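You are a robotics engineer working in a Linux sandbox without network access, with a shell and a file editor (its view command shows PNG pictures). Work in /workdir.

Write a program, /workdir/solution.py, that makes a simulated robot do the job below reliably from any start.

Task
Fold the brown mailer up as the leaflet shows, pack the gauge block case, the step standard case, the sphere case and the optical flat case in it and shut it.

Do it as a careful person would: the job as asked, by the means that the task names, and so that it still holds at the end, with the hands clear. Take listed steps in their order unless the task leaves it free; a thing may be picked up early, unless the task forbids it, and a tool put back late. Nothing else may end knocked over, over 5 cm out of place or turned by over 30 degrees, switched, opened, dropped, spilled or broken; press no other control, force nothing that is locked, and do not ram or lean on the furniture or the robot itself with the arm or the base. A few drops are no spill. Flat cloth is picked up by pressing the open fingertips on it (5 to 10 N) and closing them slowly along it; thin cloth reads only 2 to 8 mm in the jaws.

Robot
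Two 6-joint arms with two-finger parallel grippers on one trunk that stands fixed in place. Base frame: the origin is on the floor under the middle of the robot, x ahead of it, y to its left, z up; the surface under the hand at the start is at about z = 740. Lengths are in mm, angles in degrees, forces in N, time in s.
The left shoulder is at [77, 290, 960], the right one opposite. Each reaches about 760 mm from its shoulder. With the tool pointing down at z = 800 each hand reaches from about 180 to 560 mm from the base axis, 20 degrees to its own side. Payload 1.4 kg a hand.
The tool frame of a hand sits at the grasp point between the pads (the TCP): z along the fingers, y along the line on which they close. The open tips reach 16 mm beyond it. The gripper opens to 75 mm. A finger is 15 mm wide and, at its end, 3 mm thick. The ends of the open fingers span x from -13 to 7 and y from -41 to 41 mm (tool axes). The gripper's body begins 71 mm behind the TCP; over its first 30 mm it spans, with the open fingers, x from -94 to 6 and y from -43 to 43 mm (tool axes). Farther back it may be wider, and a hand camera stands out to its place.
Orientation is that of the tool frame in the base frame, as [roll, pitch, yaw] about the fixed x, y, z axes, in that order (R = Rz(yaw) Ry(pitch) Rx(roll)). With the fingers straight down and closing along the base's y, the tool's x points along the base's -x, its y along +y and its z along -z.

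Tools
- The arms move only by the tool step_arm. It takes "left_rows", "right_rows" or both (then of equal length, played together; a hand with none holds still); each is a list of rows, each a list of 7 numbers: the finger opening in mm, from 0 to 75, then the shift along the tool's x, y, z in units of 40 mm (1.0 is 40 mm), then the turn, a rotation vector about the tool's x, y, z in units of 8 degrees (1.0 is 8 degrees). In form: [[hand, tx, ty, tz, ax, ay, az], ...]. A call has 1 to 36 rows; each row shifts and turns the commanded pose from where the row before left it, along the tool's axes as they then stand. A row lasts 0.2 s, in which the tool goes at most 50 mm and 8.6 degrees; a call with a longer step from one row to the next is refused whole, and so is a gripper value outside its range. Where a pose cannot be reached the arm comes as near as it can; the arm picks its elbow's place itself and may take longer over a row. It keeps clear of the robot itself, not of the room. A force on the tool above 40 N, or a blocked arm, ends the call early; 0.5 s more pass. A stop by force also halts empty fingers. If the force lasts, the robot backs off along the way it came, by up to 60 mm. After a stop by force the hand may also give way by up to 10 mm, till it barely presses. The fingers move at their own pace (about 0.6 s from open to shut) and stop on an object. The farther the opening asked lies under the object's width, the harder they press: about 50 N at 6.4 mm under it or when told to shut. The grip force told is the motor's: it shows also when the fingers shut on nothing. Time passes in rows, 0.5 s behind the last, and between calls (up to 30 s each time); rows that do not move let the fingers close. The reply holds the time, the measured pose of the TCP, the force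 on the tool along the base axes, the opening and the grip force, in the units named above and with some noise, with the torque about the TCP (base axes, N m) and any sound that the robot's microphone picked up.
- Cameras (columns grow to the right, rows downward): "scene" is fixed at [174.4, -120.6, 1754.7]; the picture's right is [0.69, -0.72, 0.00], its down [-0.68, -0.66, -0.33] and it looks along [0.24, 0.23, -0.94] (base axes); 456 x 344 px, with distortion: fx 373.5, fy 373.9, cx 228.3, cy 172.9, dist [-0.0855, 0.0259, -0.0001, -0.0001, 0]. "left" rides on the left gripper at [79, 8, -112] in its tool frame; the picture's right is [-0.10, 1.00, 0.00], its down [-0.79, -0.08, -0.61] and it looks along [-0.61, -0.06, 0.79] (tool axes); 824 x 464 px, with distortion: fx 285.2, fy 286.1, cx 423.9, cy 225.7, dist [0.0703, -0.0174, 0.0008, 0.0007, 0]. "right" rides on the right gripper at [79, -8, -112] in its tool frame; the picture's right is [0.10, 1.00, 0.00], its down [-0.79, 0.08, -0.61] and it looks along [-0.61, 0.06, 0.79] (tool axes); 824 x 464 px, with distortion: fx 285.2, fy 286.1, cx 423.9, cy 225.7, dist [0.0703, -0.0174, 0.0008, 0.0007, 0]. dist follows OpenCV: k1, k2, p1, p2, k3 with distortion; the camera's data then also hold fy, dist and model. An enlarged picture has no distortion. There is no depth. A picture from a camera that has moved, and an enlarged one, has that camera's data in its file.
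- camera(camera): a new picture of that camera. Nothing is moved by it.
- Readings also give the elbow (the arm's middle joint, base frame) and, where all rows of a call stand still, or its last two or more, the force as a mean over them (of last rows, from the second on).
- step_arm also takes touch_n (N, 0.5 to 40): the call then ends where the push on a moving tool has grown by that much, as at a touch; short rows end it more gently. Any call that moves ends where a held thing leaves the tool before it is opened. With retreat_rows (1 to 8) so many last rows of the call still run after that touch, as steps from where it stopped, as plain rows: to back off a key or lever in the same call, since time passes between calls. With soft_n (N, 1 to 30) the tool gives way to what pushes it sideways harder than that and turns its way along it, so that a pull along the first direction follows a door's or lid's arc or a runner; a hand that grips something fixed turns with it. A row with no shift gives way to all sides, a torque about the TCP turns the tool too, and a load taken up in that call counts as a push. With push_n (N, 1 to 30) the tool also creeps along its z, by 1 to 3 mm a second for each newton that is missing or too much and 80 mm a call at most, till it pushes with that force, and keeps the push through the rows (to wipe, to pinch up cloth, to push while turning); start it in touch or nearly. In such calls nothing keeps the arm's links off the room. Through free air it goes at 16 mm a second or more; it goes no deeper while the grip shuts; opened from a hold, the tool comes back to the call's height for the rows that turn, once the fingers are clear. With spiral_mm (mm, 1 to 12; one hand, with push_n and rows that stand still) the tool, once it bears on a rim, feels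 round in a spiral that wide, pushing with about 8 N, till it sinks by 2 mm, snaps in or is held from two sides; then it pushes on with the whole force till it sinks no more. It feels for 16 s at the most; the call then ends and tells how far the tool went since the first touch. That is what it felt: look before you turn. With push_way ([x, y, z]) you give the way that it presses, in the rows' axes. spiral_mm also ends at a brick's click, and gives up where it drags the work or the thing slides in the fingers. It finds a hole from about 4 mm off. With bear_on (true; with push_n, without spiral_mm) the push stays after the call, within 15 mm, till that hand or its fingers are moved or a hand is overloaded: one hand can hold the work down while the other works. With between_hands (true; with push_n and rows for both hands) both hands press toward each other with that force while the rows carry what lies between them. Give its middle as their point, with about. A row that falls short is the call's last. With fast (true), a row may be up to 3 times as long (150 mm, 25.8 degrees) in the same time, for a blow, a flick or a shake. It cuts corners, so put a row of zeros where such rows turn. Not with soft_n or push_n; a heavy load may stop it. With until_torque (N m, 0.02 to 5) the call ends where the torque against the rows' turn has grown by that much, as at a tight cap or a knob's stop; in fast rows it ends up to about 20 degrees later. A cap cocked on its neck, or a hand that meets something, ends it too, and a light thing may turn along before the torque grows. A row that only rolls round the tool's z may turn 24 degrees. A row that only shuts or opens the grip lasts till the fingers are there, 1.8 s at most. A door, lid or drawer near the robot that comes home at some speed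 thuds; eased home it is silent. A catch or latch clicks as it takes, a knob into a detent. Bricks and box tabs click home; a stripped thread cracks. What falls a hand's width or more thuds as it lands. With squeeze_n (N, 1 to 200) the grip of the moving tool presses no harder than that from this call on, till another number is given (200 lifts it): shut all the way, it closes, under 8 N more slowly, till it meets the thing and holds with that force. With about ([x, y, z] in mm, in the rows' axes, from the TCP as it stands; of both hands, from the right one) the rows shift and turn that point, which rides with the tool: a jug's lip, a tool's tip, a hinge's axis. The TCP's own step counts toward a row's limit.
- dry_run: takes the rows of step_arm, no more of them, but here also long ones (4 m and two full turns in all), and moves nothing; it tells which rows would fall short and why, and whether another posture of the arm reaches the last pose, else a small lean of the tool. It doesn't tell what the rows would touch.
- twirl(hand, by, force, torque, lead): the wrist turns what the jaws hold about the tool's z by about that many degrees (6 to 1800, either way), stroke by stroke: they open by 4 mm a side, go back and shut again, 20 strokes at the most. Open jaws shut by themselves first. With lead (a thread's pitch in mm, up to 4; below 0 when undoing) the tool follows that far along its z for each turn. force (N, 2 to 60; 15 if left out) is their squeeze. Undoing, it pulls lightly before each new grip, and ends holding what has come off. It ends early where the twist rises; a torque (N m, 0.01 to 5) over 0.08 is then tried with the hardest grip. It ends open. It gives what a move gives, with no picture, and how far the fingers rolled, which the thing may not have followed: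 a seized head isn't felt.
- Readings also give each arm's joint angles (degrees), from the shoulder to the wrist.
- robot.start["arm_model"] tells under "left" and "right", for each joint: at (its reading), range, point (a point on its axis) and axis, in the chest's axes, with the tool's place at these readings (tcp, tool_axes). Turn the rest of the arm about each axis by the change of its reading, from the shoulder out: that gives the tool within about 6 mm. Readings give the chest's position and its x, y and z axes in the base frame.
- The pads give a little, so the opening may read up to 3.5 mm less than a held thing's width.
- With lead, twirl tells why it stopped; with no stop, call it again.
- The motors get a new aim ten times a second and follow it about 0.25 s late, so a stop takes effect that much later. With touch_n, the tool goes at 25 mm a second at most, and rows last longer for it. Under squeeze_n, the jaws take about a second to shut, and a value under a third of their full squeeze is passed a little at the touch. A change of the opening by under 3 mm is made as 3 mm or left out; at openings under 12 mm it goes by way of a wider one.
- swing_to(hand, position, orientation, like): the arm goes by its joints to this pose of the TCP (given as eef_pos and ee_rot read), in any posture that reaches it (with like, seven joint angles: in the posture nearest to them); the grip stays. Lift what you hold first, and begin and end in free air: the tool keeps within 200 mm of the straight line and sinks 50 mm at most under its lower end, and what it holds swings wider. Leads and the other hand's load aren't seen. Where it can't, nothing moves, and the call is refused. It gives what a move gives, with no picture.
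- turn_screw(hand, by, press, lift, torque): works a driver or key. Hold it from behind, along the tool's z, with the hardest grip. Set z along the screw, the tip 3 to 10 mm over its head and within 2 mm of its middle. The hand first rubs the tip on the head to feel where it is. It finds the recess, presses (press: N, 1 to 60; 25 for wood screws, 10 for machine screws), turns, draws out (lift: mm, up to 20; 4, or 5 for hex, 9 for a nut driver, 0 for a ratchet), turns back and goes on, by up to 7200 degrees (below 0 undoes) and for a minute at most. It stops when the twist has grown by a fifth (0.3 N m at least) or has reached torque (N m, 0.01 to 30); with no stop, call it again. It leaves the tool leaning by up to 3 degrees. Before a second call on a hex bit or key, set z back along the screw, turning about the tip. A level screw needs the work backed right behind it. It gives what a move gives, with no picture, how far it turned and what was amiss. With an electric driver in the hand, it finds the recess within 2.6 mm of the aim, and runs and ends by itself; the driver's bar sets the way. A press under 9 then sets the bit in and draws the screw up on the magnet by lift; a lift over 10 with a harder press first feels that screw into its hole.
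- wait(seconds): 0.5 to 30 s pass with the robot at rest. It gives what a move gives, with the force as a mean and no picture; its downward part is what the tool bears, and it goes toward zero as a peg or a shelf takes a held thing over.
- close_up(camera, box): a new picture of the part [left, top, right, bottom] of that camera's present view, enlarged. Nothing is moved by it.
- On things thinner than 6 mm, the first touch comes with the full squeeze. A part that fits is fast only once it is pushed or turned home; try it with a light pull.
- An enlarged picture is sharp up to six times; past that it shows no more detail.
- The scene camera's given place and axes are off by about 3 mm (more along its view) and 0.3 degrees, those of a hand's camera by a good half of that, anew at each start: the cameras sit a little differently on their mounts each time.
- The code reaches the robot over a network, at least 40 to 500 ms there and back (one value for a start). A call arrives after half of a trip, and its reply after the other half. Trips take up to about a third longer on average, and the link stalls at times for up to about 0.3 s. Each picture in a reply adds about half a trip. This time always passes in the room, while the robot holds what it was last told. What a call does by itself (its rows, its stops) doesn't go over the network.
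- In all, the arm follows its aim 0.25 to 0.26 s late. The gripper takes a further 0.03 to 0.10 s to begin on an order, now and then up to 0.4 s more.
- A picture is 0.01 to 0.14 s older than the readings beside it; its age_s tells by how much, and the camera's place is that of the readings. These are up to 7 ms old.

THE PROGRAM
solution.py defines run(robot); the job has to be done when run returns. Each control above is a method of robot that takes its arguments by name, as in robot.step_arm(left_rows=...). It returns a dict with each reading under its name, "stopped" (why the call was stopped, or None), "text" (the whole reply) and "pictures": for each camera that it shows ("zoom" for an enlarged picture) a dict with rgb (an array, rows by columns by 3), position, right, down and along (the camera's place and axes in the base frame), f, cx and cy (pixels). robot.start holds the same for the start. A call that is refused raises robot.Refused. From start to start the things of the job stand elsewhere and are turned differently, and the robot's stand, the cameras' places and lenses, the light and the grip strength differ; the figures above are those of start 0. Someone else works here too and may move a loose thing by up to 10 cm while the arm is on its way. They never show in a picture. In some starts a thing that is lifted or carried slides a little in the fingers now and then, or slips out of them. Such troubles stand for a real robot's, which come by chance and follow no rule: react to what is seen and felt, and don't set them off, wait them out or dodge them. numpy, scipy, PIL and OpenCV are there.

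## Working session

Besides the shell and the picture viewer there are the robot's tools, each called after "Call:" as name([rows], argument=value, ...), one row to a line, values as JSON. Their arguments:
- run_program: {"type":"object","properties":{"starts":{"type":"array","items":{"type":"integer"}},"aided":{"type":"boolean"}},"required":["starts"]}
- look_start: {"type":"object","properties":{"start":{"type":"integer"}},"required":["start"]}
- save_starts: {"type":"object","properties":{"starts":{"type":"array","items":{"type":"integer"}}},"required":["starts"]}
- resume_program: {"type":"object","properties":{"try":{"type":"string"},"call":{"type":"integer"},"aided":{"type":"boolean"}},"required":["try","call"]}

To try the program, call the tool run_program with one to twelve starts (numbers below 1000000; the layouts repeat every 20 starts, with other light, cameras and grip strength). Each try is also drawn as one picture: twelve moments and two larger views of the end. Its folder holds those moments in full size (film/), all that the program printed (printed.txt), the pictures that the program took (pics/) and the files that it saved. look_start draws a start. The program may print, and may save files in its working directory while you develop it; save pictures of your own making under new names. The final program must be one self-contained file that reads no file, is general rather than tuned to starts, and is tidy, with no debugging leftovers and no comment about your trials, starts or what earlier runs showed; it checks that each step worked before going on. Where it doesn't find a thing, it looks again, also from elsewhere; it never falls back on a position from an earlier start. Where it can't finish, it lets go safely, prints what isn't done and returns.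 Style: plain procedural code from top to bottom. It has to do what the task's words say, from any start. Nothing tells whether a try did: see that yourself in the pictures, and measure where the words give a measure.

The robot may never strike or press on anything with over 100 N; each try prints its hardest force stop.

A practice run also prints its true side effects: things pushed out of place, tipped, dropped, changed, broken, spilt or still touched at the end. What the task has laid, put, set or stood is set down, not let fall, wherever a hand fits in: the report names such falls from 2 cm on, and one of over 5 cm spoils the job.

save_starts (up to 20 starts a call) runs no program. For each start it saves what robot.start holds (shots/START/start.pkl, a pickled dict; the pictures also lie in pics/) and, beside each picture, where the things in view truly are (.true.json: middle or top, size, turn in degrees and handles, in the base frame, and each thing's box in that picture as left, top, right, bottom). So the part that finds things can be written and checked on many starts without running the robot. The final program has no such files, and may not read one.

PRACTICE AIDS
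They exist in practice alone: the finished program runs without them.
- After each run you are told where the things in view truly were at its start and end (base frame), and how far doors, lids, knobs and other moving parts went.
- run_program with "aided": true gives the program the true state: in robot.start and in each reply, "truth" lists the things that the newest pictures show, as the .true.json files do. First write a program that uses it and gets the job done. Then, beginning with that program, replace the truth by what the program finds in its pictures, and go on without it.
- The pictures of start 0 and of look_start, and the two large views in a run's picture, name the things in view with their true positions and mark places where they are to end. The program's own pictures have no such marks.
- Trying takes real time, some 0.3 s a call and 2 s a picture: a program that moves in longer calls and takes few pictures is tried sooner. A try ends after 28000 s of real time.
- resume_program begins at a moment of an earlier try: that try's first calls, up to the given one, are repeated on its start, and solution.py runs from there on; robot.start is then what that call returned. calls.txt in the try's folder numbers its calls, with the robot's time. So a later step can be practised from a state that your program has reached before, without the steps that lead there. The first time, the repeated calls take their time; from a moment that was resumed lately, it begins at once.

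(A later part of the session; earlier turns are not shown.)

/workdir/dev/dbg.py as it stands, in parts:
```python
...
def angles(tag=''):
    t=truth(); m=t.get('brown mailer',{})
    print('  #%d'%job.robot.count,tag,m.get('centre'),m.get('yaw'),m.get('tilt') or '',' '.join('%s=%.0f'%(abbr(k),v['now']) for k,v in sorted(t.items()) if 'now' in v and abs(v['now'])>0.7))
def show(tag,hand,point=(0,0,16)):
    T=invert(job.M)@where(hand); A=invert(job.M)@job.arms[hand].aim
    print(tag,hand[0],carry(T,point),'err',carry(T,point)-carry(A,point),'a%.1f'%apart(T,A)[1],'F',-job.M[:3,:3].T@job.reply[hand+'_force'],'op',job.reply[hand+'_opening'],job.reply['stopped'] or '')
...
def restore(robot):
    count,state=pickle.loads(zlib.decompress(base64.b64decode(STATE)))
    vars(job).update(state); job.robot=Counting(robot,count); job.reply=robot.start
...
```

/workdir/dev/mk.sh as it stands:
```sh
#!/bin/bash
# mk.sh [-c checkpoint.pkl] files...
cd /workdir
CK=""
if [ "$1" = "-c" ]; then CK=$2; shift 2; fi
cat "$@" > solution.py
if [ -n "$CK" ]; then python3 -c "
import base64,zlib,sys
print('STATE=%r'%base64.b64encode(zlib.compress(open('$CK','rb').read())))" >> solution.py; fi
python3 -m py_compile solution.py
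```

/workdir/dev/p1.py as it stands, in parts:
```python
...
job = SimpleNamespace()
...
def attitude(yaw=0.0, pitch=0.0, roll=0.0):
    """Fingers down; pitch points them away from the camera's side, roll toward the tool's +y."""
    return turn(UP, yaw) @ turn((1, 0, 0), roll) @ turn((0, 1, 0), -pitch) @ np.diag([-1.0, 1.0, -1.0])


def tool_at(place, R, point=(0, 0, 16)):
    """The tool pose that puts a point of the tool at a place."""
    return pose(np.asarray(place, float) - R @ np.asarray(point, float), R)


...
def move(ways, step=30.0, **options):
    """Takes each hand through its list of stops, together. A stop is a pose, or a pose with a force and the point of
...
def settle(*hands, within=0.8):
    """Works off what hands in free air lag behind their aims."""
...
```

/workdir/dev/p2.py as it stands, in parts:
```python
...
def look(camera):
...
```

```bash
cd /workdir; cat dev/p2.py; cat dev/dbg.py; cat dev/e6.py
```

```text
# ---------------------------------------------------------------- the mailer's shape

THICK = 3.0


def both_sides(half):
    return half + [(u, -v) for u, v in half[::-1]]


def make_panels():
    """For each panel: its parent, a point of its crease, the way out from the crease and its outline in the blank."""
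    panels = {
        'floor': (None, (0, 0), (1, 0), both_sides([(-54, 88.2), (54, 88.2)])),
        'front': ('floor', (-54, 0), (-1, 0),
                  both_sides([(-100.3, 0.1), (-102.3, 6.3), (-106, 9.8), (-111.1, 11.2), (-111.1, 85), (-54, 85)])),
        'back': ('floor', (54, 0), (1, 0), both_sides([(54, 85), (112.2, 85)])),
        'lid': ('back', (112, 0), (1, 0), both_sides([(112.2, 77.3), (216.7, 77.3)])),
        'tuck': ('lid', (216.5, 0), (1, 0),
                 both_sides([(216.7, 72), (246, 72), (254.4, 70.3), (261.7, 65.4), (266.3, 58.4), (268.1, 50)]))}
    ear = [(57.3, 85), (57.3, 129.9), (61.3, 134), (93.4, 134), (107.5, 109.5), (109.2, 85)]
    paired = {
        'front ear': ('front', 85, [(-u, v) for u, v in ear]),
        'back ear': ('back', 85, ear),
        'outer': ('floor', 88.2, [(-53.8, 88.2), (-55.1, 95), (-55, 146.3), (55, 146.3), (55.1, 95), (53.8, 88.2)]),
        'top': ('outer', 146.3, [(-51, 146.3), (-50.5, 153), (50.5, 153), (51, 146.3)]),
        'inner': ('top', 153, [(-50.5, 153), (-47.7, 208), (-39, 208), (-36.6, 210.6), (-19.8, 210.6), (-17.3, 208),
                               (17.3, 208), (19.8, 210.6), (36.6, 210.6), (39, 208), (47.7, 208), (50.5, 153)]),
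        'wing': ('lid', 77, [(115.1, 77.3), (115.9, 84.5), (119.5, 92.7), (125.3, 100.5), (134.4, 109.2),
                             (147.5, 118.6), (159, 125.3), (192.5, 125.3), (209.9, 77.3)])}
    for side, s in SIGN.items():
        for name, (parent, v, outline) in paired.items():
            panels[side + ' ' + name] = (parent if parent in panels else side + ' ' + parent, (0, s * v), (0, s),
                                         [(a, s * b) for a, b in outline])
    return panels


def make_rim():
    """Points along the rim of every panel: their places, the rim's direction there and the panel's number."""
    places, ways, owners = [], [], []
    for k, name in enumerate(NAMES):
        corners = np.array(PANELS[name][3], float)
        for a, b in zip(corners, np.roll(corners, -1, 0)):
            count = int(np.linalg.norm(b - a) / 5)
            for s in (np.arange(count) + 0.5) / max(count, 1):
                places.append([*(a + (b - a) * s), 0])
                ways.append([*unit(b - a), 0])
                owners.append(k)
    return np.array(places), np.array(ways), np.array(owners)


def make_outline(name):
    corners = np.array(PANELS[name][3], float)
    return np.vstack([np.linspace(a, b, max(1, int(np.linalg.norm(b - a) / 15)), endpoint=False)
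                      for a, b in zip(corners, np.roll(corners, -1, 0))])


PANELS = make_panels()
NAMES = list(PANELS)
RIM, RIM_WAY, RIM_OWNER = make_rim()
OUTLINES = [make_outline(name) for name in NAMES]


def panel_frames(angles):
    """Where each panel's flat coordinates go, in the mailer's frame, at these crease angles."""
    frames = {'floor': np.eye(4)}
    for name in NAMES[1:]:
        parent, crease, out, _ = PANELS[name]
        R, c = turn((out[1], -out[0], 0), angles.get(name, 0.0)), np.array([*crease, THICK / 2])
        frames[name] = frames[parent] @ pose(c - R @ c, R)
    return frames


# ---------------------------------------------------------------- pictures

def camera_pose(picture):
    U, _, V = np.linalg.svd(np.array([picture['right'], picture['down'], picture['along']], float).T)
    return pose(picture['position'], U @ V)


def to_pixels(picture, X):
    """Pixels of points given in the camera's frame."""
    depth = np.maximum(X[..., 2], 1e-3)
    x, y = X[..., 0] / depth, X[..., 1] / depth
    if 'dist' in picture:
        k1, k2, p1, p2, _ = picture['dist']
        r2 = np.minimum(x * x + y * y, 3.5)
        g = 1 + k1 * r2 + k2 * r2 * r2
        x, y = x * g + 2 * p1 * x * y + p2 * (r2 + 2 * x * x), y * g + p1 * (r2 + 2 * y * y) + 2 * p2 * x * y
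    return np.clip(np.stack([picture['f'] * x + picture['cx'], picture.get('fy', picture['f']) * y + picture['cy']], -1),
                   -5000, 5000)


def sample(image, pixels):
    return cv2.remap(image, pixels[..., 0].astype(np.float32), pixels[..., 1].astype(np.float32), cv2.INTER_LINEAR,
                     borderMode=cv2.BORDER_REPLICATE)


def make_view(picture, C):
    """A picture with its camera's pose and its colours, taken against those of the table top."""
    image = cv2.GaussianBlur(picture['rgb'].astype(np.float32), (0, 0), 0.8) + 2
    logs = np.log(image)
    warm, green, light = logs[..., 0] - logs[..., 2], logs[..., 1] - (logs[..., 0] + logs[..., 2]) / 2, image.mean(2)
    bright = light > 0.6 * np.percentile(light, 85)
    table = bright & (warm < np.percentile(warm[bright], 15) + 0.12)
    warm, green, light = warm - np.median(warm[table]), green - np.median(green[table]), light / np.median(light[table])
    card = (warm > 0.42) & (warm < 1.05) & (green > -0.12) & (green < 0.16)
    return SimpleNamespace(picture=picture, C=C, warm=warm, green=green, light=light, card=card.astype(np.float32),
                           bare=((warm < 0.3) & (light > 0.5)).astype(np.float32))


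def look(camera):
    picture = job.robot.camera(camera=camera)['pictures'][camera]
    if camera == 'scene':
        return make_view(picture, camera_pose(picture))
    mount = invert(read_pose(job.reply, camera)) @ camera_pose(picture)
    view = make_view(picture, where(camera) @ mount)
    view.hand, view.mount, view.q = camera, mount, joints_now(camera)
    return view


def silhouette(picture, frames):
    """The rim points on the mailer's outline, for panel frames in the camera's frame: their flat places, panels,
    pixels and outward normals."""
    rows, columns = picture['rgb'].shape[:2]
    mask = np.zeros((rows, columns), np.uint8)
    for T, outline in zip(frames, OUTLINES):
        for w in (0, THICK / 2, THICK):
            X = carry(T, np.c_[outline, np.full(len(outline), w)])
            if (X[:, 2] > 10).sum() > 2:
                cv2.fillPoly(mask, [np.round(to_pixels(picture, X[X[:, 2] > 10]) * 8).astype(np.int32)], 1, shift=3)
    middle = RIM + [0, 0, THICK / 2]
    X = placed(frames, middle, RIM_OWNER)
    pixels = to_pixels(picture, X)
    along = to_pixels(picture, placed(frames, middle + RIM_WAY, RIM_OWNER)) - pixels
    size = np.linalg.norm(along, axis=1)
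    normals = np.c_[along[:, 1], -along[:, 0]] / np.maximum(size, 1e-6)[:, None]
    ok = ((X[:, 2] > 30) & (np.hypot(X[:, 0], X[:, 1]) < 1.7 * X[:, 2]) & (pixels > 5).all(1)
          & (pixels < [columns - 6, rows - 6]).all(1) & (size > 0.25 * picture['f'] / np.maximum(X[:, 2], 1)))
    rise = ((to_pixels(picture, placed(frames, RIM + [0, 0, THICK], RIM_OWNER)) - pixels) * normals).sum(1)
    ahead, behind = [sample(mask, (pixels + s * (np.abs(rise) + 2.5)[:, None] * normals)[None])[0] for s in (1, -1)]
    ok &= ahead != behind
    outward = np.where(ahead < behind, 1, -1)
    places = np.c_[RIM[:, :2], np.where(rise * outward > 0, THICK, 0)]
    return (places[ok], RIM_OWNER[ok], to_pixels(picture, placed(frames, places, RIM_OWNER))[ok],
            (normals * outward[:, None])[ok])


def placed(frames, places, owners):
    return np.einsum('nij,nj->ni', frames[owners, :3, :3], places) + frames[owners, :3, 3]


def find_edges(view, pixels, normals, reach):
    """How far along each normal the card gives way to a lit background, and whether it does."""
    s = np.arange(-reach - 3, reach + 3.01, 0.5)
    line = pixels[:, None] + s[None, :, None] * normals[:, None]
    warm, light, green = sample(view.warm, line), sample(view.light, line), sample(view.green, line)
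    inside, outside, slope, s = warm[:, :-12], warm[:, 12:], warm[:, 4:-8] - warm[:, 8:-4], s[6:-6]
    ok = (inside > 0.35) & (outside < 0.3) & (inside - outside > 0.3) & (light[:, 12:] > 0.5) & (green[:, :-12] > -0.12)
    k = np.clip(np.argmax(np.where(ok, slope * (1 - 0.4 * np.abs(s) / reach), -1), 1), 1, len(s) - 2)
    i = np.arange(len(pixels))
    a, b, c = slope[i, k - 1], slope[i, k], slope[i, k + 1]
    return s[k] + 0.5 * np.clip(0.5 * (a - c) / np.minimum(a - 2 * b + c, -1e-4), -1, 1), ok[i, k] & (b > 0.15)


def frames_in(C, M, angles):
    return invert(C) @ M @ np.array(list(panel_frames(angles).values()))


def place_camera(view, M):
    """The camera's pose as the outline of the flat blank at M shows it, or None."""
    picture, C = view.picture, view.C
    _, _, pixels, normals = silhouette(picture, frames_in(C, M, {}))
    if len(pixels) < 60:
        return None
    steps = np.arange(-48, 49, 3.0)
    shifts = np.stack(np.meshgrid(steps, steps), -1).reshape(-1, 1, 2)
    score = (sample(cv2.GaussianBlur(view.card, (0, 0), 3), pixels - 6 * normals + shifts)
             * sample(cv2.GaussianBlur(view.bare, (0, 0), 3), pixels + 6 * normals + shifts)).sum(1)
    dx, dy = np.degrees(shifts[np.argmax(score), 0] / picture['f']) * 0.85
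    C = nudge(C, np.array([0, 0, 0, dy, -dx, 0]))
    for reach in (16, 12, 8, 6, 4, 3):
        places, owners, pixels, normals = silhouette(picture, frames_in(C, M, {}))
        if len(pixels) < 60:
            return None
        off, ok = find_edges(view, pixels, normals, reach)
        X, normals, goal = carry(M, places[ok]), normals[ok], ((pixels * normals).sum(1) + off)[ok]
        for _ in range(3):
            misses = np.array([(to_pixels(picture, carry(invert(nudge(C, d)), X)) * normals).sum(1) - goal
                               for d in np.vstack([np.zeros(6), np.eye(6) * 0.01])])
            J, weight = (misses[1:] - misses[0]).T / 0.01, 1 / (1 + (misses[0] * 4 / reach) ** 2)
            C = nudge(C, -np.linalg.solve(J.T @ (J * weight[:, None]) + np.eye(6) * reach * 0.02, J.T @ (weight * misses[0])))
    good = np.abs(misses[0]) < 1
    return C if good.sum() > 70 and good.mean() > 0.75 else None


def search_blank(views):
    """The pose at which the flat blank best explains the card and the bare table in the views."""
    cell, half = 4.0, 80
    xs, ys = np.arange(-150, 1100, cell), np.arange(-700, 800, cell)
    ground = np.stack([*np.meshgrid(xs, ys, indexing='ij'), np.full((len(xs), len(ys)), TABLE)], -1)
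    seen = np.zeros(ground.shape[:2], np.float32)
    for view, trust in views:
        X = carry(invert(view.C), ground)
        pixels = to_pixels(view.picture, X)
        inside = (X[..., 2] > 50) & (pixels > 0).all(-1) & (pixels < view.card.shape[::-1]).all(-1)
        seen += trust * inside * sample(view.card - view.bare * (view.warm < 0.15), pixels)
    best = (-np.inf, None)
    for yaw in range(-70, 71, 2):
        shape = np.zeros((2 * half + 1, 2 * half + 1), np.uint8)
        for outline in OUTLINES:
            corners = (outline @ turn(UP, yaw)[:2, :2].T / cell + half)[:, ::-1]
            cv2.fillPoly(shape, [np.round(corners * 8).astype(np.int32)], 1, shift=3)
        pattern = 2.0 * shape - cv2.dilate(shape, np.ones((11, 11), np.uint8))
        _, score, _, (j, i) = cv2.minMaxLoc(cv2.matchTemplate(seen, pattern.astype(np.float32), cv2.TM_CCORR))
        best = max(best, (score, on_table(xs[i + half], ys[j + half], yaw)), key=lambda b: b[0])
    return best[1]


# ---------------------------------------------------------------- calibration

def parked(hand):
    return pose([270, SIGN[hand] * 370, 1000], attitude())


def fit_errors(arm):
    """Fits the arm's errors to the poses that its camera saw. Gives each view's miss in mm."""
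    torques = [weight_torques(arm, q) for q, _ in arm.views]

    def misses(x):
        errors = USUAL_ERRORS + x * ERROR_SPREAD
        offs = [invert(true_pose(arm, q, errors, t)) @ T for (q, T), t in zip(arm.views, torques)]
        return np.concatenate([np.r_[D[:3, 3] / 0.7, cv2.Rodrigues(D[:3, :3])[0].ravel() * 400] for D in offs] + [x * 0.5])

    found = least_squares(misses, (arm.errors - USUAL_ERRORS) / ERROR_SPREAD, loss='soft_l1', f_scale=2.0, max_nfev=6,
                          diff_step=1e-3)
    arm.errors = USUAL_ERRORS + found.x * ERROR_SPREAD
    return np.linalg.norm(found.fun[:-len(found.x)].reshape(-1, 6)[:, :3], axis=1) * 0.7


def calibrate(hand):
    """Looks at the flat blank from the postures that the job uses, and learns where the hand truly is."""
    arm, s = job.arms[hand], SIGN[hand]
    stops = [(-20, 110, 170, 0, 10, 0), (-60, 170, 90, 10, 0, -20), (0, 170, 80, -60, 10, 0), (70, 120, 100, -100, 25, 0),
             (130, 60, 130, -70, 10, 15), (40, 0, 90, -30, 0, 20), (-30, -40, 110, -10, 25, -15), (-80, 10, 80, 20, 20, 0),
             (-60, 60, 70, -80, 30, -15), (0, 90, 70, -90, 0, 15)]
    for u, v, w, yaw, pitch, roll in stops:
        T = job.M @ tool_at([u, s * v, w], attitude(s * yaw, pitch, s * roll))
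        if room_in_joints(hand, T) < 3:
            continue
        move({hand: [T, T]}, step=40)
        view = look(hand)
        C = place_camera(view, job.M)
        if C is not None:
            arm.views.append((view.q, C @ invert(view.mount)))
            if len(arm.views) == 1:
                fit_errors(arm)
                arm.aim = true_pose(arm, arm.q)
    if len(arm.views) < 5:
        return False
    misses = fit_errors(arm)
    arm.aim = true_pose(arm, arm.q)
    move({hand: [pose(arm.aim[:3, 3] + 100 * UP, arm.aim[:3, :3]), parked(hand)]}, step=40)
    print(hand, 'misses', misses.round(1), 'errors', arm.errors.round(1))
    return np.sort(misses)[-2] < 3


def begin(robot):
    job.robot, job.reply = robot, robot.start
    job.arms = {hand: make_arm(robot.start, hand) for hand in HANDS}
    job.angles = {}


def find_blank():
    for hand in HANDS:
        job.arms[hand].grip = 0
    first = [(make_view(p, camera_pose(p)), 1.0 if name == 'scene' else 0.3) for name, p in job.robot.start['pictures'].items()]
    move({hand: parked(hand) for hand in HANDS}, step=40)
    job.M = search_blank(first + [(look('scene'), 1.0)])
    for hand in HANDS:
        calibrate(hand)


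# ================= development helpers
import pickle, base64, time, zlib
np.set_printoptions(precision=1, suppress=True, linewidth=200)
SHORT={'front wall':'front','back wall':'back','outer wall':'outer','inner wall':'inner','wall top':'top','lid wing':'wing','tuck flap':'tuck','lid flap':'tuck'}
def truth():
    out={}
    for t in job.reply.get('truth',[]):
        n=t['name'].replace('brown mailer ','')
        for a,b in SHORT.items(): n=n.replace(a,b)
        out[n]=t
    return out
def abbr(k): return k if ' ' not in k else k[0].upper()+''.join(w[:2] if i<len(k.split())-2 else w[:3] for i,w in enumerate(k.split()[1:]))
def angles(tag=''):
    t=truth(); m=t.get('brown mailer',{})
    print('  #%d'%job.robot.count,tag,m.get('centre'),m.get('yaw'),m.get('tilt') or '',' '.join('%s=%.0f'%(abbr(k),v['now']) for k,v in sorted(t.items()) if 'now' in v and abs(v['now'])>0.7))
def show(tag,hand,point=(0,0,16)):
    T=invert(job.M)@where(hand); A=invert(job.M)@job.arms[hand].aim
    print(tag,hand[0],carry(T,point),'err',carry(T,point)-carry(A,point),'a%.1f'%apart(T,A)[1],'F',-job.M[:3,:3].T@job.reply[hand+'_force'],'op',job.reply[hand+'_opening'],job.reply['stopped'] or '')
class Counting:
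    def __init__(s,robot,count=0): s.robot=robot; s.start=robot.start; s.Refused=robot.Refused; s.count=count
    def __getattr__(s,name):
        f=getattr(s.robot,name)
        def g(**k):
            s.count+=1; r=f(**k)
            if 'truth' in r and hasattr(job,'reply'): job.reply['truth']=r['truth']
            if r.get('stopped') and 'as was asked' not in r['stopped']: print('STOPPED',s.count,r['stopped'][:200])
            for key in r:
                if 'sound' in key or 'heard' in key: print('SOUND',s.count,r[key])
            return r
        return g
def checkpoint(name):
    state={k:v for k,v in vars(job).items() if k not in ('robot','reply')}
    pickle.dump((job.robot.count,state),open('ck_%s.pkl'%name,'wb')); print('checkpoint',name,'call',job.robot.count)
def restore(robot):
    count,state=pickle.loads(zlib.decompress(base64.b64decode(STATE)))
    vars(job).update(state); job.robot=Counting(robot,count); job.reply=robot.start
def overlay(view,name,M=None,ang=None,C=None):
    im=(255*(view.picture['rgb']/255.)**0.6).astype(np.uint8).copy()
    for T,o in zip(frames_in(view.C if C is None else C,job.M if M is None else M,job.angles if ang is None else ang),OUTLINES):
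        X=carry(T,np.c_[o,np.full(len(o),THICK/2)]); X=X[X[:,2]>10]
        if len(X)>2: cv2.polylines(im,[np.round(to_pixels(view.picture,X)*8).astype(np.int32)],True,(255,255,0),1,cv2.LINE_AA,shift=3)
    cv2.imwrite(name+'.png',im[...,::-1])
def run(robot):
    begin(Counting(robot))
    t=time.time(); find_blank(); print(time.time()-t, job.M[:3,3], vector_of(job.M[:3,:3])); angles()
    checkpoint('cal')
    # stiffness check: press with known forces
    for hand in HANDS:
        s=SIGN[hand]
        for R in (attitude(-s*90,30),attitude(0,0)):
            tip=(6,0,16)
            at=lambda w: job.M@tool_at([0,s*20,w],R,tip)
            move({hand:[at(100),at(12)]}); show('arrive',hand,tip); settle(hand); show('settled',hand,tip)
            for F in ([0,0,-3],[0,0,-10],[0,0,-20],[5,0,-20],[0,5,-20]):
                move({hand:[(at(3),job.M[:3,:3]@F,tip)]*3}); show(str(F),hand,tip)
            move({hand:[at(3),at(100)]}); angles()
        move({hand:parked(hand)})
```

Call:
run_program(starts=[0], aided=true)

```text
start 0: the program ran to its end; ended at 159 s after 86 calls; force stops 0; side effects: none; picture: runs/011_start0/film.png
truly, at the start (base frame, mm): brown mailer middle [403.0, 18.0, 741.0], turned -92.0 degrees; gauge block case middle [297.0, 298.0, 750.0], turned -86.0 degrees; brown mailer inside top [407.0, 18.0, 743.0], turned -92.0 degrees; step standard case middle [411.0, 315.0, 749.0], turned 153.0 degrees; sphere case middle [566.0, -237.0, 752.0], turned 96.0 degrees; optical flat case middle [372.0, -298.0, 749.0], turned -82.0 degrees; brown mailer right front ear middle [317.0, -87.0, 741.0], turned to -0.0 degrees (shut 90.0, open 0.0); brown mailer right wall top middle [397.0, -132.0, 741.0], turned to 0.0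 degrees (shut 90.0, open 0.0); brown mailer right inner wall middle [395.0, -163.0, 741.0], turned to 0.0 degrees (shut 90.0, open 0.0); brown mailer right outer wall middle [398.0, -99.0, 741.0], turned to -0.0 degrees (shut 90.0, open 0.0); brown mailer left front ear middle [326.0, 130.0, 741.0], turned to -0.0 degrees (shut 90.0, open 0.0); brown mailer front wall middle [321.0, 22.0, 741.0], turned to 0.0 degrees (shut 90.0, open 0.0); brown mailer left outer wall middle [408.0, 136.0, 741.0], turned to -0.0 degrees (shut 90.0, open 0.0); brown mailer left wall top middle [410.0, 168.0, 741.0], turned to 0.0 degrees (shut 90.0, open 0.0); brown mailer left inner wall middle [411.0, 200.0, 741.0], turned to 0.0 degrees (shut 90.0, open 0.0); brown mailer right back ear middle [480.0, -94.0, 741.0], turned to 0.0 degrees (shut 90.0, open 0.0)
truly, at the end (base frame, mm): brown mailer middle [404.0, 18.0, 742.0], turned -92.0 degrees; gauge block case middle [297.0, 298.0, 750.0], turned -86.0 degrees; brown mailer inside top [408.0, 18.0, 743.0], turned -92.0 degrees; step standard case middle [411.0, 315.0, 749.0], turned 153.0 degrees; sphere case middle [566.0, -237.0, 752.0], turned 96.0 degrees; optical flat case middle [372.0, -298.0, 749.0], turned -82.0 degrees; blue lens middle [365.0, -420.0, 750.0], turned -90.0 degrees; scratched gold lens middle [345.0, -500.0, 750.0], turned -90.0 degrees; red stop ring middle [445.0, -420.0, 750.0], turned -90.0 degrees; brown mailer left inner wall middle [411.0, 200.0, 742.0], turned to -0.0 degrees (shut 90.0, open 0.0); brown mailer left wall top middle [410.0, 168.0, 742.0], turned to -0.0 degrees (shut 90.0, open 0.0); probe hood middle [535.0, -420.0, 772.0], turned -90.0 degrees; brown mailer left front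 ear middle [327.0, 130.0, 742.0], turned to 0.0 degrees (shut 90.0, open 0.0); brown mailer right inner wall middle [396.0, -163.0, 742.0], turned to -0.0 degrees (shut 90.0, open 0.0); brown mailer left outer wall middle [409.0, 136.0, 742.0], turned to 0.0 degrees (shut 90.0, open 0.0); brown mailer right wall top middle [397.0, -131.0, 742.0], turned to -0.0 degrees (shut 90.0, open 0.0)
truly, parts that move: brown mailer right front ear turns from 90 (shut) to 0 (open) degrees: -0 at the start, -0 to -0 on the way, 0 at the end; brown mailer right wall top turns from 90 (shut) to 0 (open) degrees: 0 at the start, 0 to 0 on the way, -0 at the end; brown mailer right inner wall turns from 90 (shut) to 0 (open) degrees: 0 at the start, 0 to 0 on the way, -0 at the end; brown mailer right outer wall turns from 90 (shut) to 0 (open) degrees: -0 at the start, -0 to -0 on the way, 0 at the end; brown mailer left front ear turns from 90 (shut) to 0 (open) degrees: -0 at the start, -0 to -0 on the way, 0 at the end; brown mailer front wall turns from 90 (shut) to 0 (open) degrees: 0 at the start, 0 to 0 on the way, 0 at the end; brown mailer left outer wall turns from 90 (shut) to 0 (open) degrees: -0 at the start, -0 to -0 on the way, 0 at the end; brown mailer left wall top turns from 90 (shut) to 0 (open) degrees: 0 at the start, 0 to 0 on the way, -0 at the end
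  8.7] err [-0.2 -0.6 -3.3] a0.2 F [ 0.2  1.  -0.7] op 0.0 
settled l [ 0.9 20.1 13.8] err [0.9 0.1 1.8] a0.2 F [ 1.9 -1.1  0.1] op 0.0 
[0, 0, -3] l [-2.3 22.4  3.7] err [-2.3  2.4  0.7] a0.8 F [ 0.4 -0.6 -3.8] op 0.0 
[0, 0, -10] l [-2.4 24.1  3.1] err [-2.4  4.1  0.1] a1.1 F [-0.1  0.8 -8.2] op 0.0 
[0, 0, -20] l [-3.8 24.4  1.8] err [-3.8  4.4 -1.2] a1.6 F [  1.1  -0.7 -19.2] op 0.0 
[5, 0, -20] l [-0.8 25.6  2. ] err [-0.8  5.6 -1. ] a1.4 F [  5.7  -1.4 -17.6] op 0.0 
[0, 5, -20] l [-5.7 29.4 -0.2] err [-5.7  9.4 -3.2] a2.2 F [  0.8   3.3 -19.5] op 0.0 
  #51  [403.0, 18.0, 741.0] -92.0  
arrive l [ 3.4 18.7 19.9] err [ 3.4 -1.3  7.9] a0.7 F [-1.3  1.2  0.2] op 0.0 
settled l [-0.3 20.4  8.9] err [-0.3  0.4 -3.1] a0.2 F [-1.1  2.3  0.7] op 0.0 
[0, 0, -3] l [ 0.9 21.3  4.6] err [0.9 1.3 1.6] a0.3 F [ 1.   0.6 -4.8] op 0.0 
[0, 0, -10] l [ 0.6 21.4  3.9] err [0.6 1.4 0.9] a0.4 F [  0.5   0.4 -11.5] op 0.0 
[0, 0, -20] l [ 0.3 21.8  3. ] err [ 0.3  1.8 -0. ] a0.6 F [  2.5  -0.2 -19.5] op 0.0 
[5, 0, -20] l [ 2.3 21.4  2.6] err [ 2.3  1.4 -0.4] a0.7 F [  4.    0.1 -21.2] op 0.0 
[0, 5, -20] l [ 0.6 23.4  2.6] err [ 0.6  3.4 -0.4] a1.0 F [  0.9   4.2 -20. ] op 0.0 
  #62  [403.0, 18.0, 742.0] -92.0  
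arrive r [  0.8 -21.8  11.8] err [ 0.8 -1.8 -0.2] a0.2 F [-0.1 -0.  -1.1] op 0.0 
settled r [  0.8 -18.8  12.9] err [0.8 1.2 0.9] a0.3 F [-1.1  0.5  0.2] op 0.0 
[0, 0, -3] r [ -2.8 -22.2   2.2] err [-2.8 -2.2 -0.8] a1.1 F [-0.8 -0.3 -2.8] op 0.0 
[0, 0, -10] r [ -2.5 -23.9   0.6] err [-2.5 -3.9 -2.4] a1.7 F [-0.8  0.8 -8. ] op 0.0 
[0, 0, -20] r [ -3.5 -25.6  -1.1] err [-3.5 -5.6 -4.1] a2.5 F [  0.8   0.8 -20.5] op 0.0 
[5, 0, -20] r [  0.2 -26.2  -0.6] err [ 0.2 -6.2 -3.6] a2.4 F [  6.5   1.4 -18.7] op 0.0 
[0, 5, -20] r [ -4.  -22.9  -0.6] err [-4.  -2.9 -3.6] a2.0 F [  0.2   4.3 -18.8] op 0.0 
  #74  [403.0, 18.0, 741.0] -92.0  
arrive r [  2.7 -17.7  15.9] err [2.7 2.3 3.9] a1.1 F [-0.2 -0.6 -1.2] op 0.0 
settled r [ -0.4 -20.5  10.6] err [-0.4 -0.5 -1.4] a0.4 F [-0.4  1.5  1. ] op 0.0 
[0, 0, -3] r [  0.9 -20.    3.2] err [0.9 0.  0.2] a0.5 F [ 0.6  0.2 -1.7] op 0.0 
[0, 0, -10] r [  1.2 -20.9   1.9] err [ 1.2 -0.9 -1.1] a0.7 F [ 1.2  1.2 -9.3] op 0.0 
[0, 0, -20] r [  2.  -22.    0.4] err [ 2.  -2.  -2.6] a0.8 F [  1.2   0.3 -20.5] op 0.0 
[5, 0, -20] r [  3.8 -21.2   0.7] err [ 3.8 -1.2 -2.3] a1.2 F [  5.7   0.8 -19.6] op 0.0 
[0, 5, -20] r [ -0.5 -18.2   1.1] err [-0.5  1.8 -1.9] a0.6 F [  1.8   4.8 -19.2] op 0.0 
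  #85  [404.0, 18.0, 742.0] -92.0
```

View /workdir/pics/leaflet.png

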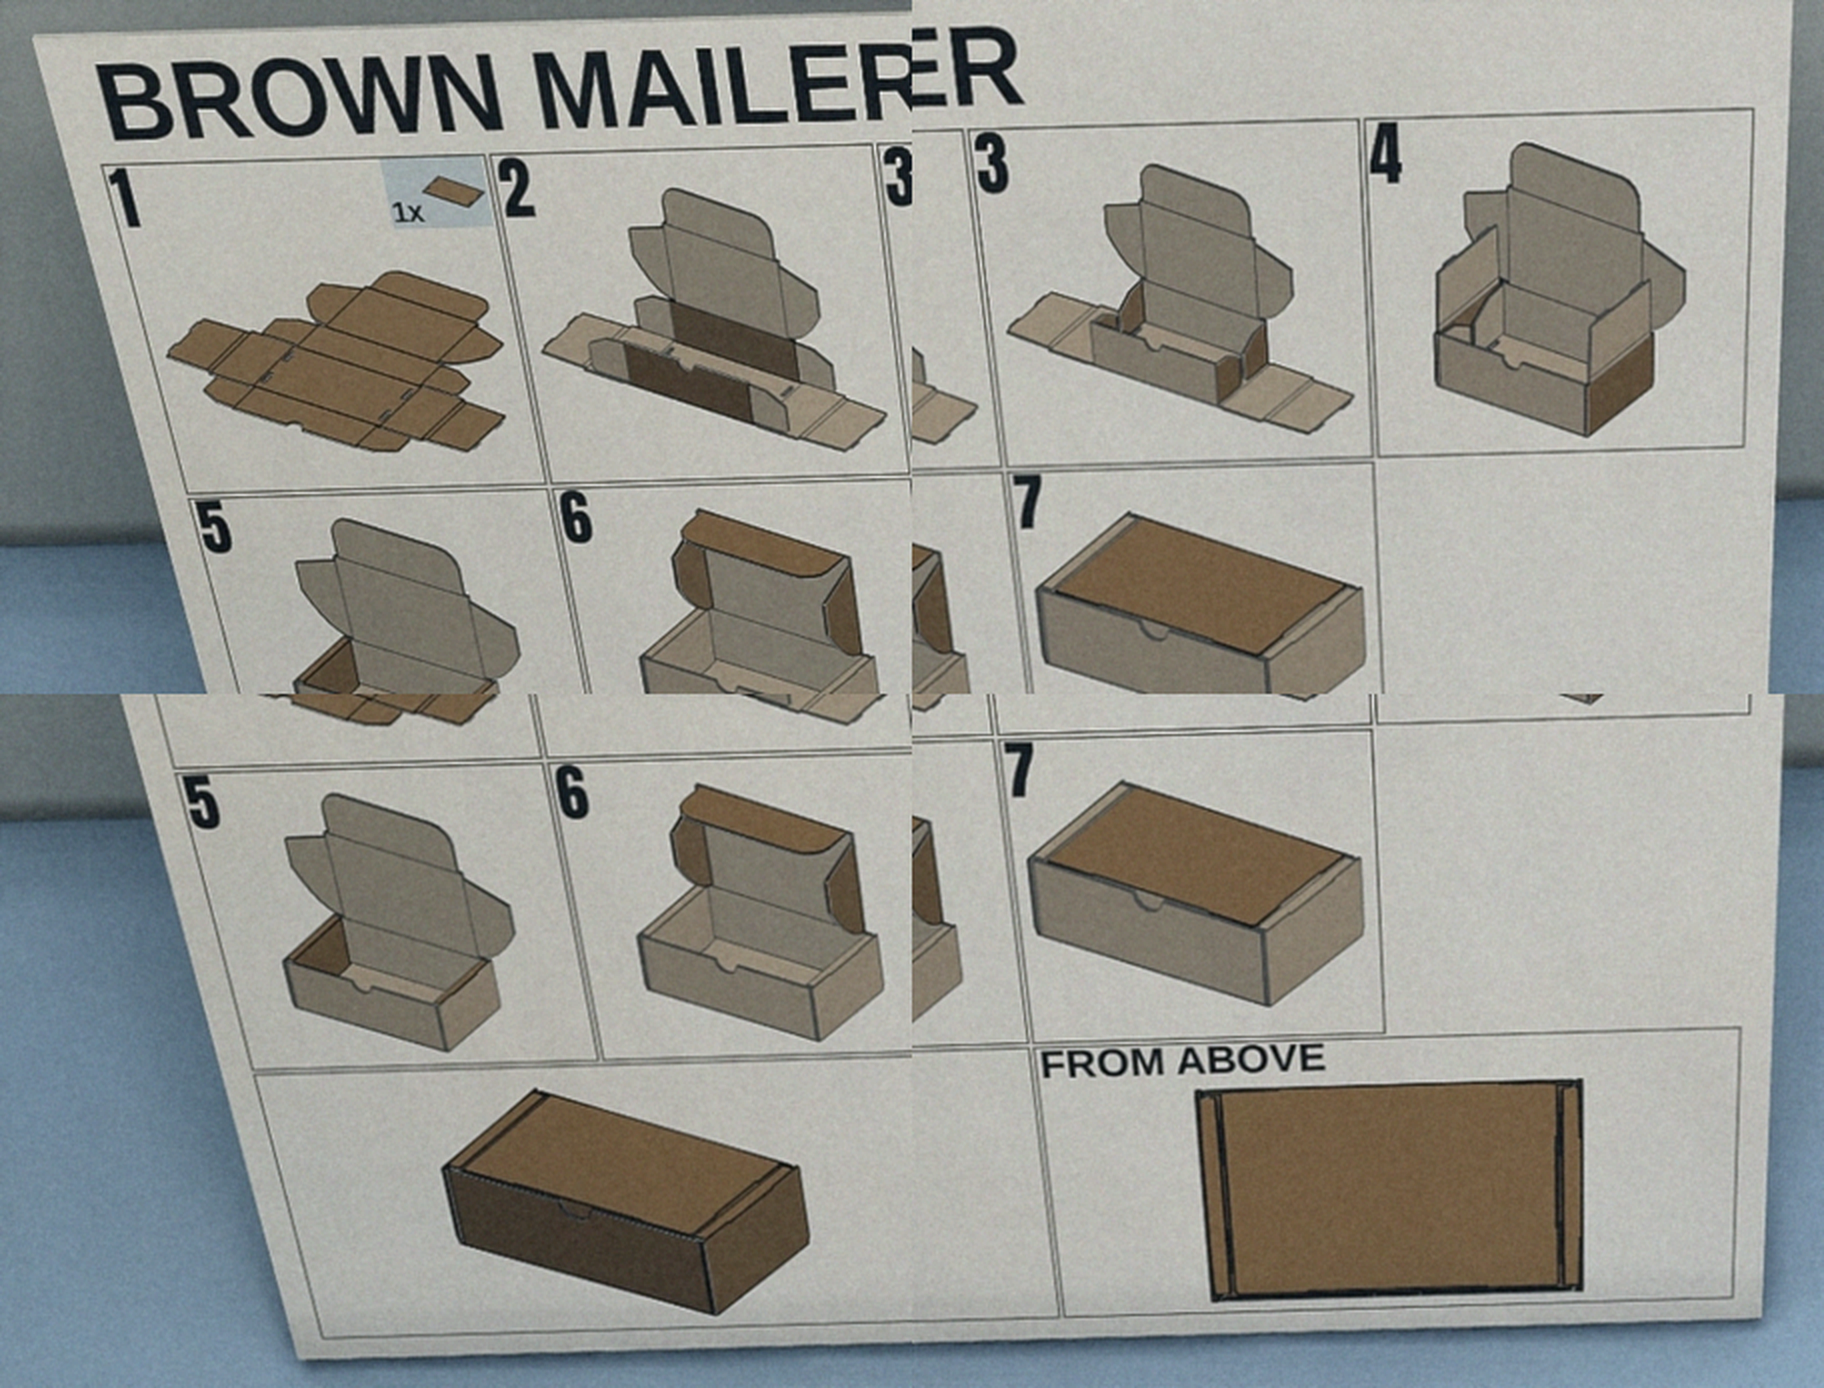

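View /workdir/pics/blank_raw.png

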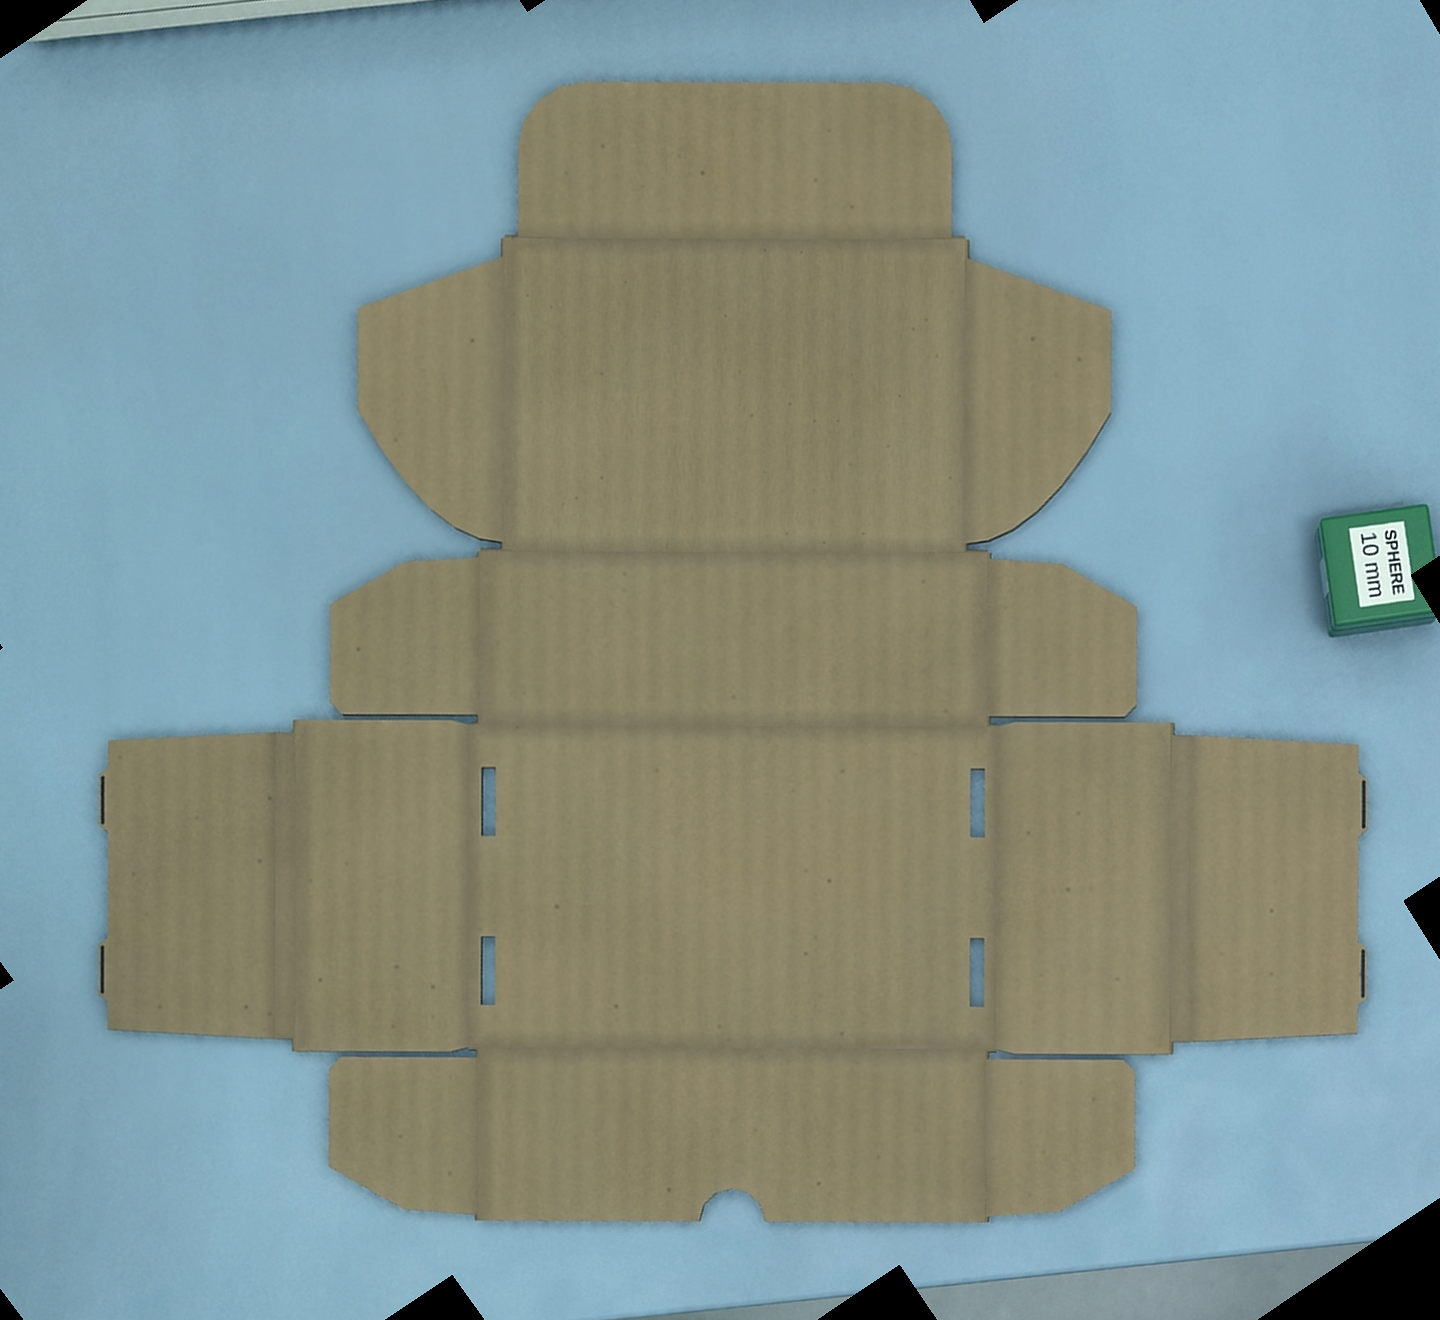

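```bash
cd /workdir; head -12 runs/011_start0/printed.txt; ls runs/011_start0; tail -5 runs/011_start0/calls.txt | cut -c1-300
```

```text
left misses [0.6 0.4 0.5 0.4 0.5 0.6 0.6 0.6 0.4] errors [-0.   0.5 -0.3 -1.9  0.1  0.1  1.   0.5 -1.  -0.  -0.2 -0.1  3.7 -1.9 -6.9  0.1  1.7 -0.5  0.1 -0.   0.5  0.6]
right misses [0.7 1.7 1.  1.6 0.8 0.8 1.5 0.3 1.1] errors [ 1.  -0.5 -0.3 -1.2  1.7 -1.8  1.   0.4 -0.1  0.  -0.2 -0.5  2.  -2.2 -0.4  0.   1.5 -0.1  0.1 -0.   0.5  0.7]
95.40192151069641 [402.  20. 740.] [ 0.  0. -2.]
  #40  [403.0, 18.0, 741.0] -92.0  
checkpoint cal call 40
arrive l [-0.2 19.4  8.7] err [-0.2 -0.6 -3.3] a0.2 F [ 0.2  1.  -0.7] op 0.0 
settled l [ 0.9 20.1 13.8] err [0.9 0.1 1.8] a0.2 F [ 1.9 -1.1  0.1] op 0.0 
[0, 0, -3] l [-2.3 22.4  3.7] err [-2.3  2.4  0.7] a0.8 F [ 0.4 -0.6 -3.8] op 0.0 
[0, 0, -10] l [-2.4 24.1  3.1] err [-2.4  4.1  0.1] a1.1 F [-0.1  0.8 -8.2] op 0.0 
[0, 0, -20] l [-3.8 24.4  1.8] err [-3.8  4.4 -1.2] a1.6 F [  1.1  -0.7 -19.2] op 0.0 
[5, 0, -20] l [-0.8 25.6  2. ] err [-0.8  5.6 -1. ] a1.4 F [  5.7  -1.4 -17.6] op 0.0 
[0, 5, -20] l [-5.7 29.4 -0.2] err [-5.7  9.4 -3.2] a2.2 F [  0.8   3.3 -19.5] op 0.0 
calls.txt
ck_cal.pkl
film
film.png
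pics
printed.txt
solution.py
82 149.9 s step_arm
83 151.3 s step_arm
84 152.9 s step_arm
85 155.6 s step_arm
86 159.3 s step_arm
```

```bash
cd /workdir; cat >> dev/dbg.py <<'EOF'
def at(place,yaw=0,pitch=0,roll=0,point=(0,0,16),force=None):
    T=job.M@tool_at(place,attitude(yaw,pitch,roll),point)
    return T if force is None else (T,job.M[:3,:3]@np.asarray(force,float),np.asarray(point,float))
def cs(a): return np.cos(np.radians(a)),np.sin(np.radians(a))
EOF
cat > dev/e7.py <<'EOF'
def run(robot):
    restore(robot)
    tip=(6,0,16); pad=(0,-37.5,16)
    hold=lambda w,F=None,v=25: at([25,v,w],90,35,0,tip,F)
    job.arms['left'].grip=75
    pry=lambda u,w,F=None,roll=10: at([u,25,w],-90,0,roll,pad,F)
    move({'right':[hold(120),hold(15)],'left':[pry(-125,120),pry(-120,15)]}); settle('left','right')
    look('left')
    move({'right':[hold(3,[0,0,-5]),hold(3,[0,0,-25])],'left':[pry(-118,0,[0,0,-3])]}); show('down','left',pad); show('hold','right',tip)
    move({'right':[hold(3,[-3,0,-25])],'left':[pry(-111,0,[10,0,-3])]}); show('push','left',pad); show('hold','right',tip); angles()
    for ths in ((5,10,15),(22,30),(40,50,60)):
        way=[]
        for th in ths:
            c,s=cs(th); way.append(pry(-54-57*c,57*s,[8*c+2*s,0,-8*s+2*c]))
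        move({'left':way}); show(str(th),'left',pad); angles()
    look('scene'); look('left'); angles()
    move({'left':[pry(-120,60)],'right':hold(3,[0,0,-20])}); angles('released')
    move({'left':[pry(-130,100)],'right':[hold(3),hold(40),hold(40,v=-30),hold(3,[0,0,-20],v=-30)]})
    job.arms['left'].grip=0
    for top in (60,90,110,130,150,170):
        def p(th,r=48,off=5):
            c,s=cs(th); return at([-54-r*c-off*s,45,1.5+r*s-off*c],-90,25,np.clip(80-th,0,30),tip)
        move({'left':[at([-130,45,90],-90,25,30,tip),at([-125,45,20],-90,25,30,tip)]+[p(th) for th in range(30,top+1,10)]+[p(top)]}); show(str(top),'left',tip); angles()
        move({'left':[p(th) for th in range(top,20,-10)]+[at([-125,45,20],-90,25,30,tip)]}); angles('released')
    robot.wait(seconds=20); look('left'); angles('later')
EOF
dev/mk.sh -c runs/011_start0/ck_cal.pkl dev/p1.py dev/p2.py dev/dbg.py dev/e7.py
```

```text
(no output)
```

Call:
resume_program(try="011_start0", call=40, aided=true)

```text
start 0: the program ran to its end; ended at 165 s after 29 calls; force stops 0; side effects: none; picture: runs/012_start0/film.png
truly, at the start (base frame, mm): brown mailer middle [403.0, 18.0, 741.0], turned -92.0 degrees; gauge block case middle [297.0, 298.0, 750.0], turned -86.0 degrees; brown mailer inside top [407.0, 18.0, 743.0], turned -92.0 degrees; step standard case middle [411.0, 315.0, 749.0], turned 153.0 degrees; sphere case middle [566.0, -237.0, 752.0], turned 96.0 degrees; optical flat case middle [372.0, -298.0, 749.0], turned -82.0 degrees; brown mailer right front ear middle [317.0, -87.0, 741.0], turned to -0.0 degrees (shut 90.0, open 0.0); brown mailer right wall top middle [397.0, -132.0, 741.0], turned to 0.0 degrees (shut 90.0, open 0.0); brown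 mailer right inner wall middle [395.0, -163.0, 741.0], turned to 0.0 degrees (shut 90.0, open 0.0); brown mailer right outer wall middle [398.0, -99.0, 741.0], turned to -0.0 degrees (shut 90.0, open 0.0); brown mailer left front ear middle [326.0, 130.0, 741.0], turned to -0.0 degrees (shut 90.0, open 0.0); brown mailer front wall middle [321.0, 22.0, 741.0], turned to 0.0 degrees (shut 90.0, open 0.0); brown mailer left outer wall middle [408.0, 136.0, 741.0], turned to -0.0 degrees (shut 90.0, open 0.0); brown mailer left wall top middle [410.0, 168.0, 741.0], turned to 0.0 degrees (shut 90.0, open 0.0); brown mailer left inner wall middle [411.0, 200.0, 741.0], turned to 0.0 degrees (shut 90.0, open 0.0); brown mailer right back ear middle [480.0, -94.0, 741.0], turned to 0.0 degrees (shut 90.0, open 0.0)
truly, at the end (base frame, mm): brown mailer middle [404.0, 19.0, 742.0], turned -93.0 degrees; gauge block case middle [297.0, 298.0, 750.0], turned -86.0 degrees; brown mailer inside top [408.0, 18.0, 743.0], turned -93.0 degrees; step standard case middle [411.0, 315.0, 749.0], turned 153.0 degrees; sphere case middle [566.0, -237.0, 752.0], turned 96.0 degrees; optical flat case middle [372.0, -298.0, 749.0], turned -82.0 degrees; brown mailer back wall middle [487.0, 15.0, 742.0], turned to 0.0 degrees (shut 90.0, open 0.0); brown mailer right back ear middle [480.0, -94.0, 742.0], turned to 0.0 degrees (shut 90.0, open 0.0); brown mailer right outer wall middle [398.0, -99.0, 742.0], turned to 0.0 degrees (shut 90.0, open 0.0); brown mailer lid middle [568.0, 11.0, 742.0], turned to -0.0 degrees (shut 90.0, open 0.0); brown mailer front wall middle [321.0, 22.0, 741.0], turned to 0.0 degrees (shut 90.0, open 0.0); brown mailer left back ear middle [490.0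, 123.0, 742.0], turned to 0.0 degrees (shut 90.0, open 0.0); brown mailer right wall top middle [397.0, -131.0, 742.0], turned to -0.0 degrees (shut 90.0, open 0.0); brown mailer right lid wing middle [564.0, -87.0, 742.0], turned to -0.0 degrees (shut 90.0, open 0.0); brown mailer left front ear middle [327.0, 131.0, 742.0], turned to 0.0 degrees (shut 90.0, open 0.0); brown mailer left outer wall middle [409.0, 136.0, 742.0], turned to 0.0 degrees (shut 90.0, open 0.0)
truly, parts that move: brown mailer right front ear turns from 90 (shut) to 0 (open) degrees: -0 at the start, -0 to -0 on the way, -0 at the end; brown mailer right wall top turns from 90 (shut) to 0 (open) degrees: 0 at the start, 0 to 0 on the way, -0 at the end; brown mailer right inner wall turns from 90 (shut) to 0 (open) degrees: 0 at the start, 0 to 0 on the way, 0 at the end; brown mailer right outer wall turns from 90 (shut) to 0 (open) degrees: -0 at the start, -0 to -0 on the way, 0 at the end; brown mailer left front ear turns from 90 (shut) to 0 (open) degrees: -0 at the start, -0 to -0 on the way, 0 at the end; brown mailer front wall turns from 90 (shut) to 0 (open) degrees: 0 at the start, 0 to 0 on the way, 0 at the end; brown mailer left outer wall turns from 90 (shut) to 0 (open) degrees: -0 at the start, -0 to -0 on the way, 0 at the end; brown mailer left wall top turns from 90 (shut) to 0 (open) degrees: 0 at the start, 0 to 0 on the way, -0 at the end
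down l [-118.2   24.     1.9] err [-0.2 -1.   1.9] a0.8 F [ 1.  -1.5 -1.1] op 74.6 
hold r [21.  17.8  1.7] err [-4.  -7.2 -1.3] a2.0 F [ 0.8  0.3 -4. ] op 0.0 
push l [-118.1   24.1    2. ] err [-7.1 -0.9  2. ] a0.8 F [-0.3 -0.1 -0.1] op 74.6 
hold r [21.2 17.5  1.7] err [-3.8 -7.5 -1.3] a1.9 F [ 1.3  1.2 -3. ] op 0.0 
  #48  [403.0, 18.0, 741.0] -92.0  
15 l [-118.1   24.2    2. ] err [ -9.   -0.8 -12.7] a0.8 F [ 0.2 -0.3  0. ] op 74.6 
  #49  [403.0, 18.0, 741.0] -92.0  
30 l [-118.1   24.2    2.1] err [-14.8  -0.8 -26.4] a0.8 F [ 0.7 -0.4  0.8] op 74.6 
  #50  [403.0, 18.0, 741.0] -92.0  
60 l [-118.1   24.2    2.1] err [-35.6  -0.8 -47.3] a0.8 F [ 0.2 -0.8 -0.8] op 74.6 
  #51  [403.0, 18.0, 741.0] -92.0  
  #53  [403.0, 18.0, 741.0] -92.0  
  #54 released [404.0, 19.0, 742.0] -93.0  
60 l [-170.5   40.7   60.4] err [-88.2  -4.3  19.8] a20.4 F [-0.8  2.1  0.5] op 0.0 
  #56  [404.0, 19.0, 742.0] -93.0  
  #57 released [404.0, 19.0, 742.0] -93.0  
90 l [-113.2   42.2   69.6] err [-54.2  -2.8  20.1] a20.7 F [ 0.2 -0.1 -0.7] op 0.0 
  #58  [404.0, 19.0, 742.0] -93.0  
  #59 released [404.0, 19.0, 742.0] -93.0  
110 l [-97.8  44.6  65.8] err [-55.5  -0.4  17.4] a20.8 F [-0.3 -0.5  1. ] op 0.0 
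  #60  [404.0, 19.0, 742.0] -93.0  
  #61 released [404.0, 19.0, 742.0] -93.0  
130 l [-82.1  48.2  58.4] err [-55.1   3.2  16.9] a21.3 F [ 1.4 -2.4 -0.7] op 0.0 
  #62  [404.0, 19.0, 742.0] -93.0  
  #63 released [404.0, 19.0, 742.0] -93.0  
150 l [-72.1  54.2  44.8] err [-57.2   9.2  15. ] a21.1 F [ 0.9  0.  -0.5] op 0.0 
  #64  [404.0, 19.0, 742.0] -93.0  
  #65 released [404.0, 19.0, 742.0] -93.0  
170 l [-64.1  53.7  34.6] err [-56.5   8.7  19.8] a20.6 F [ 0.4  0.3 -0.3] op 0.0 
  #66  [404.0, 19.0, 742.0] -93.0  
  #67 released [404.0, 19.0, 742.0] -93.0  
  #68 later [404.0, 19.0, 742.0] -93.0
```

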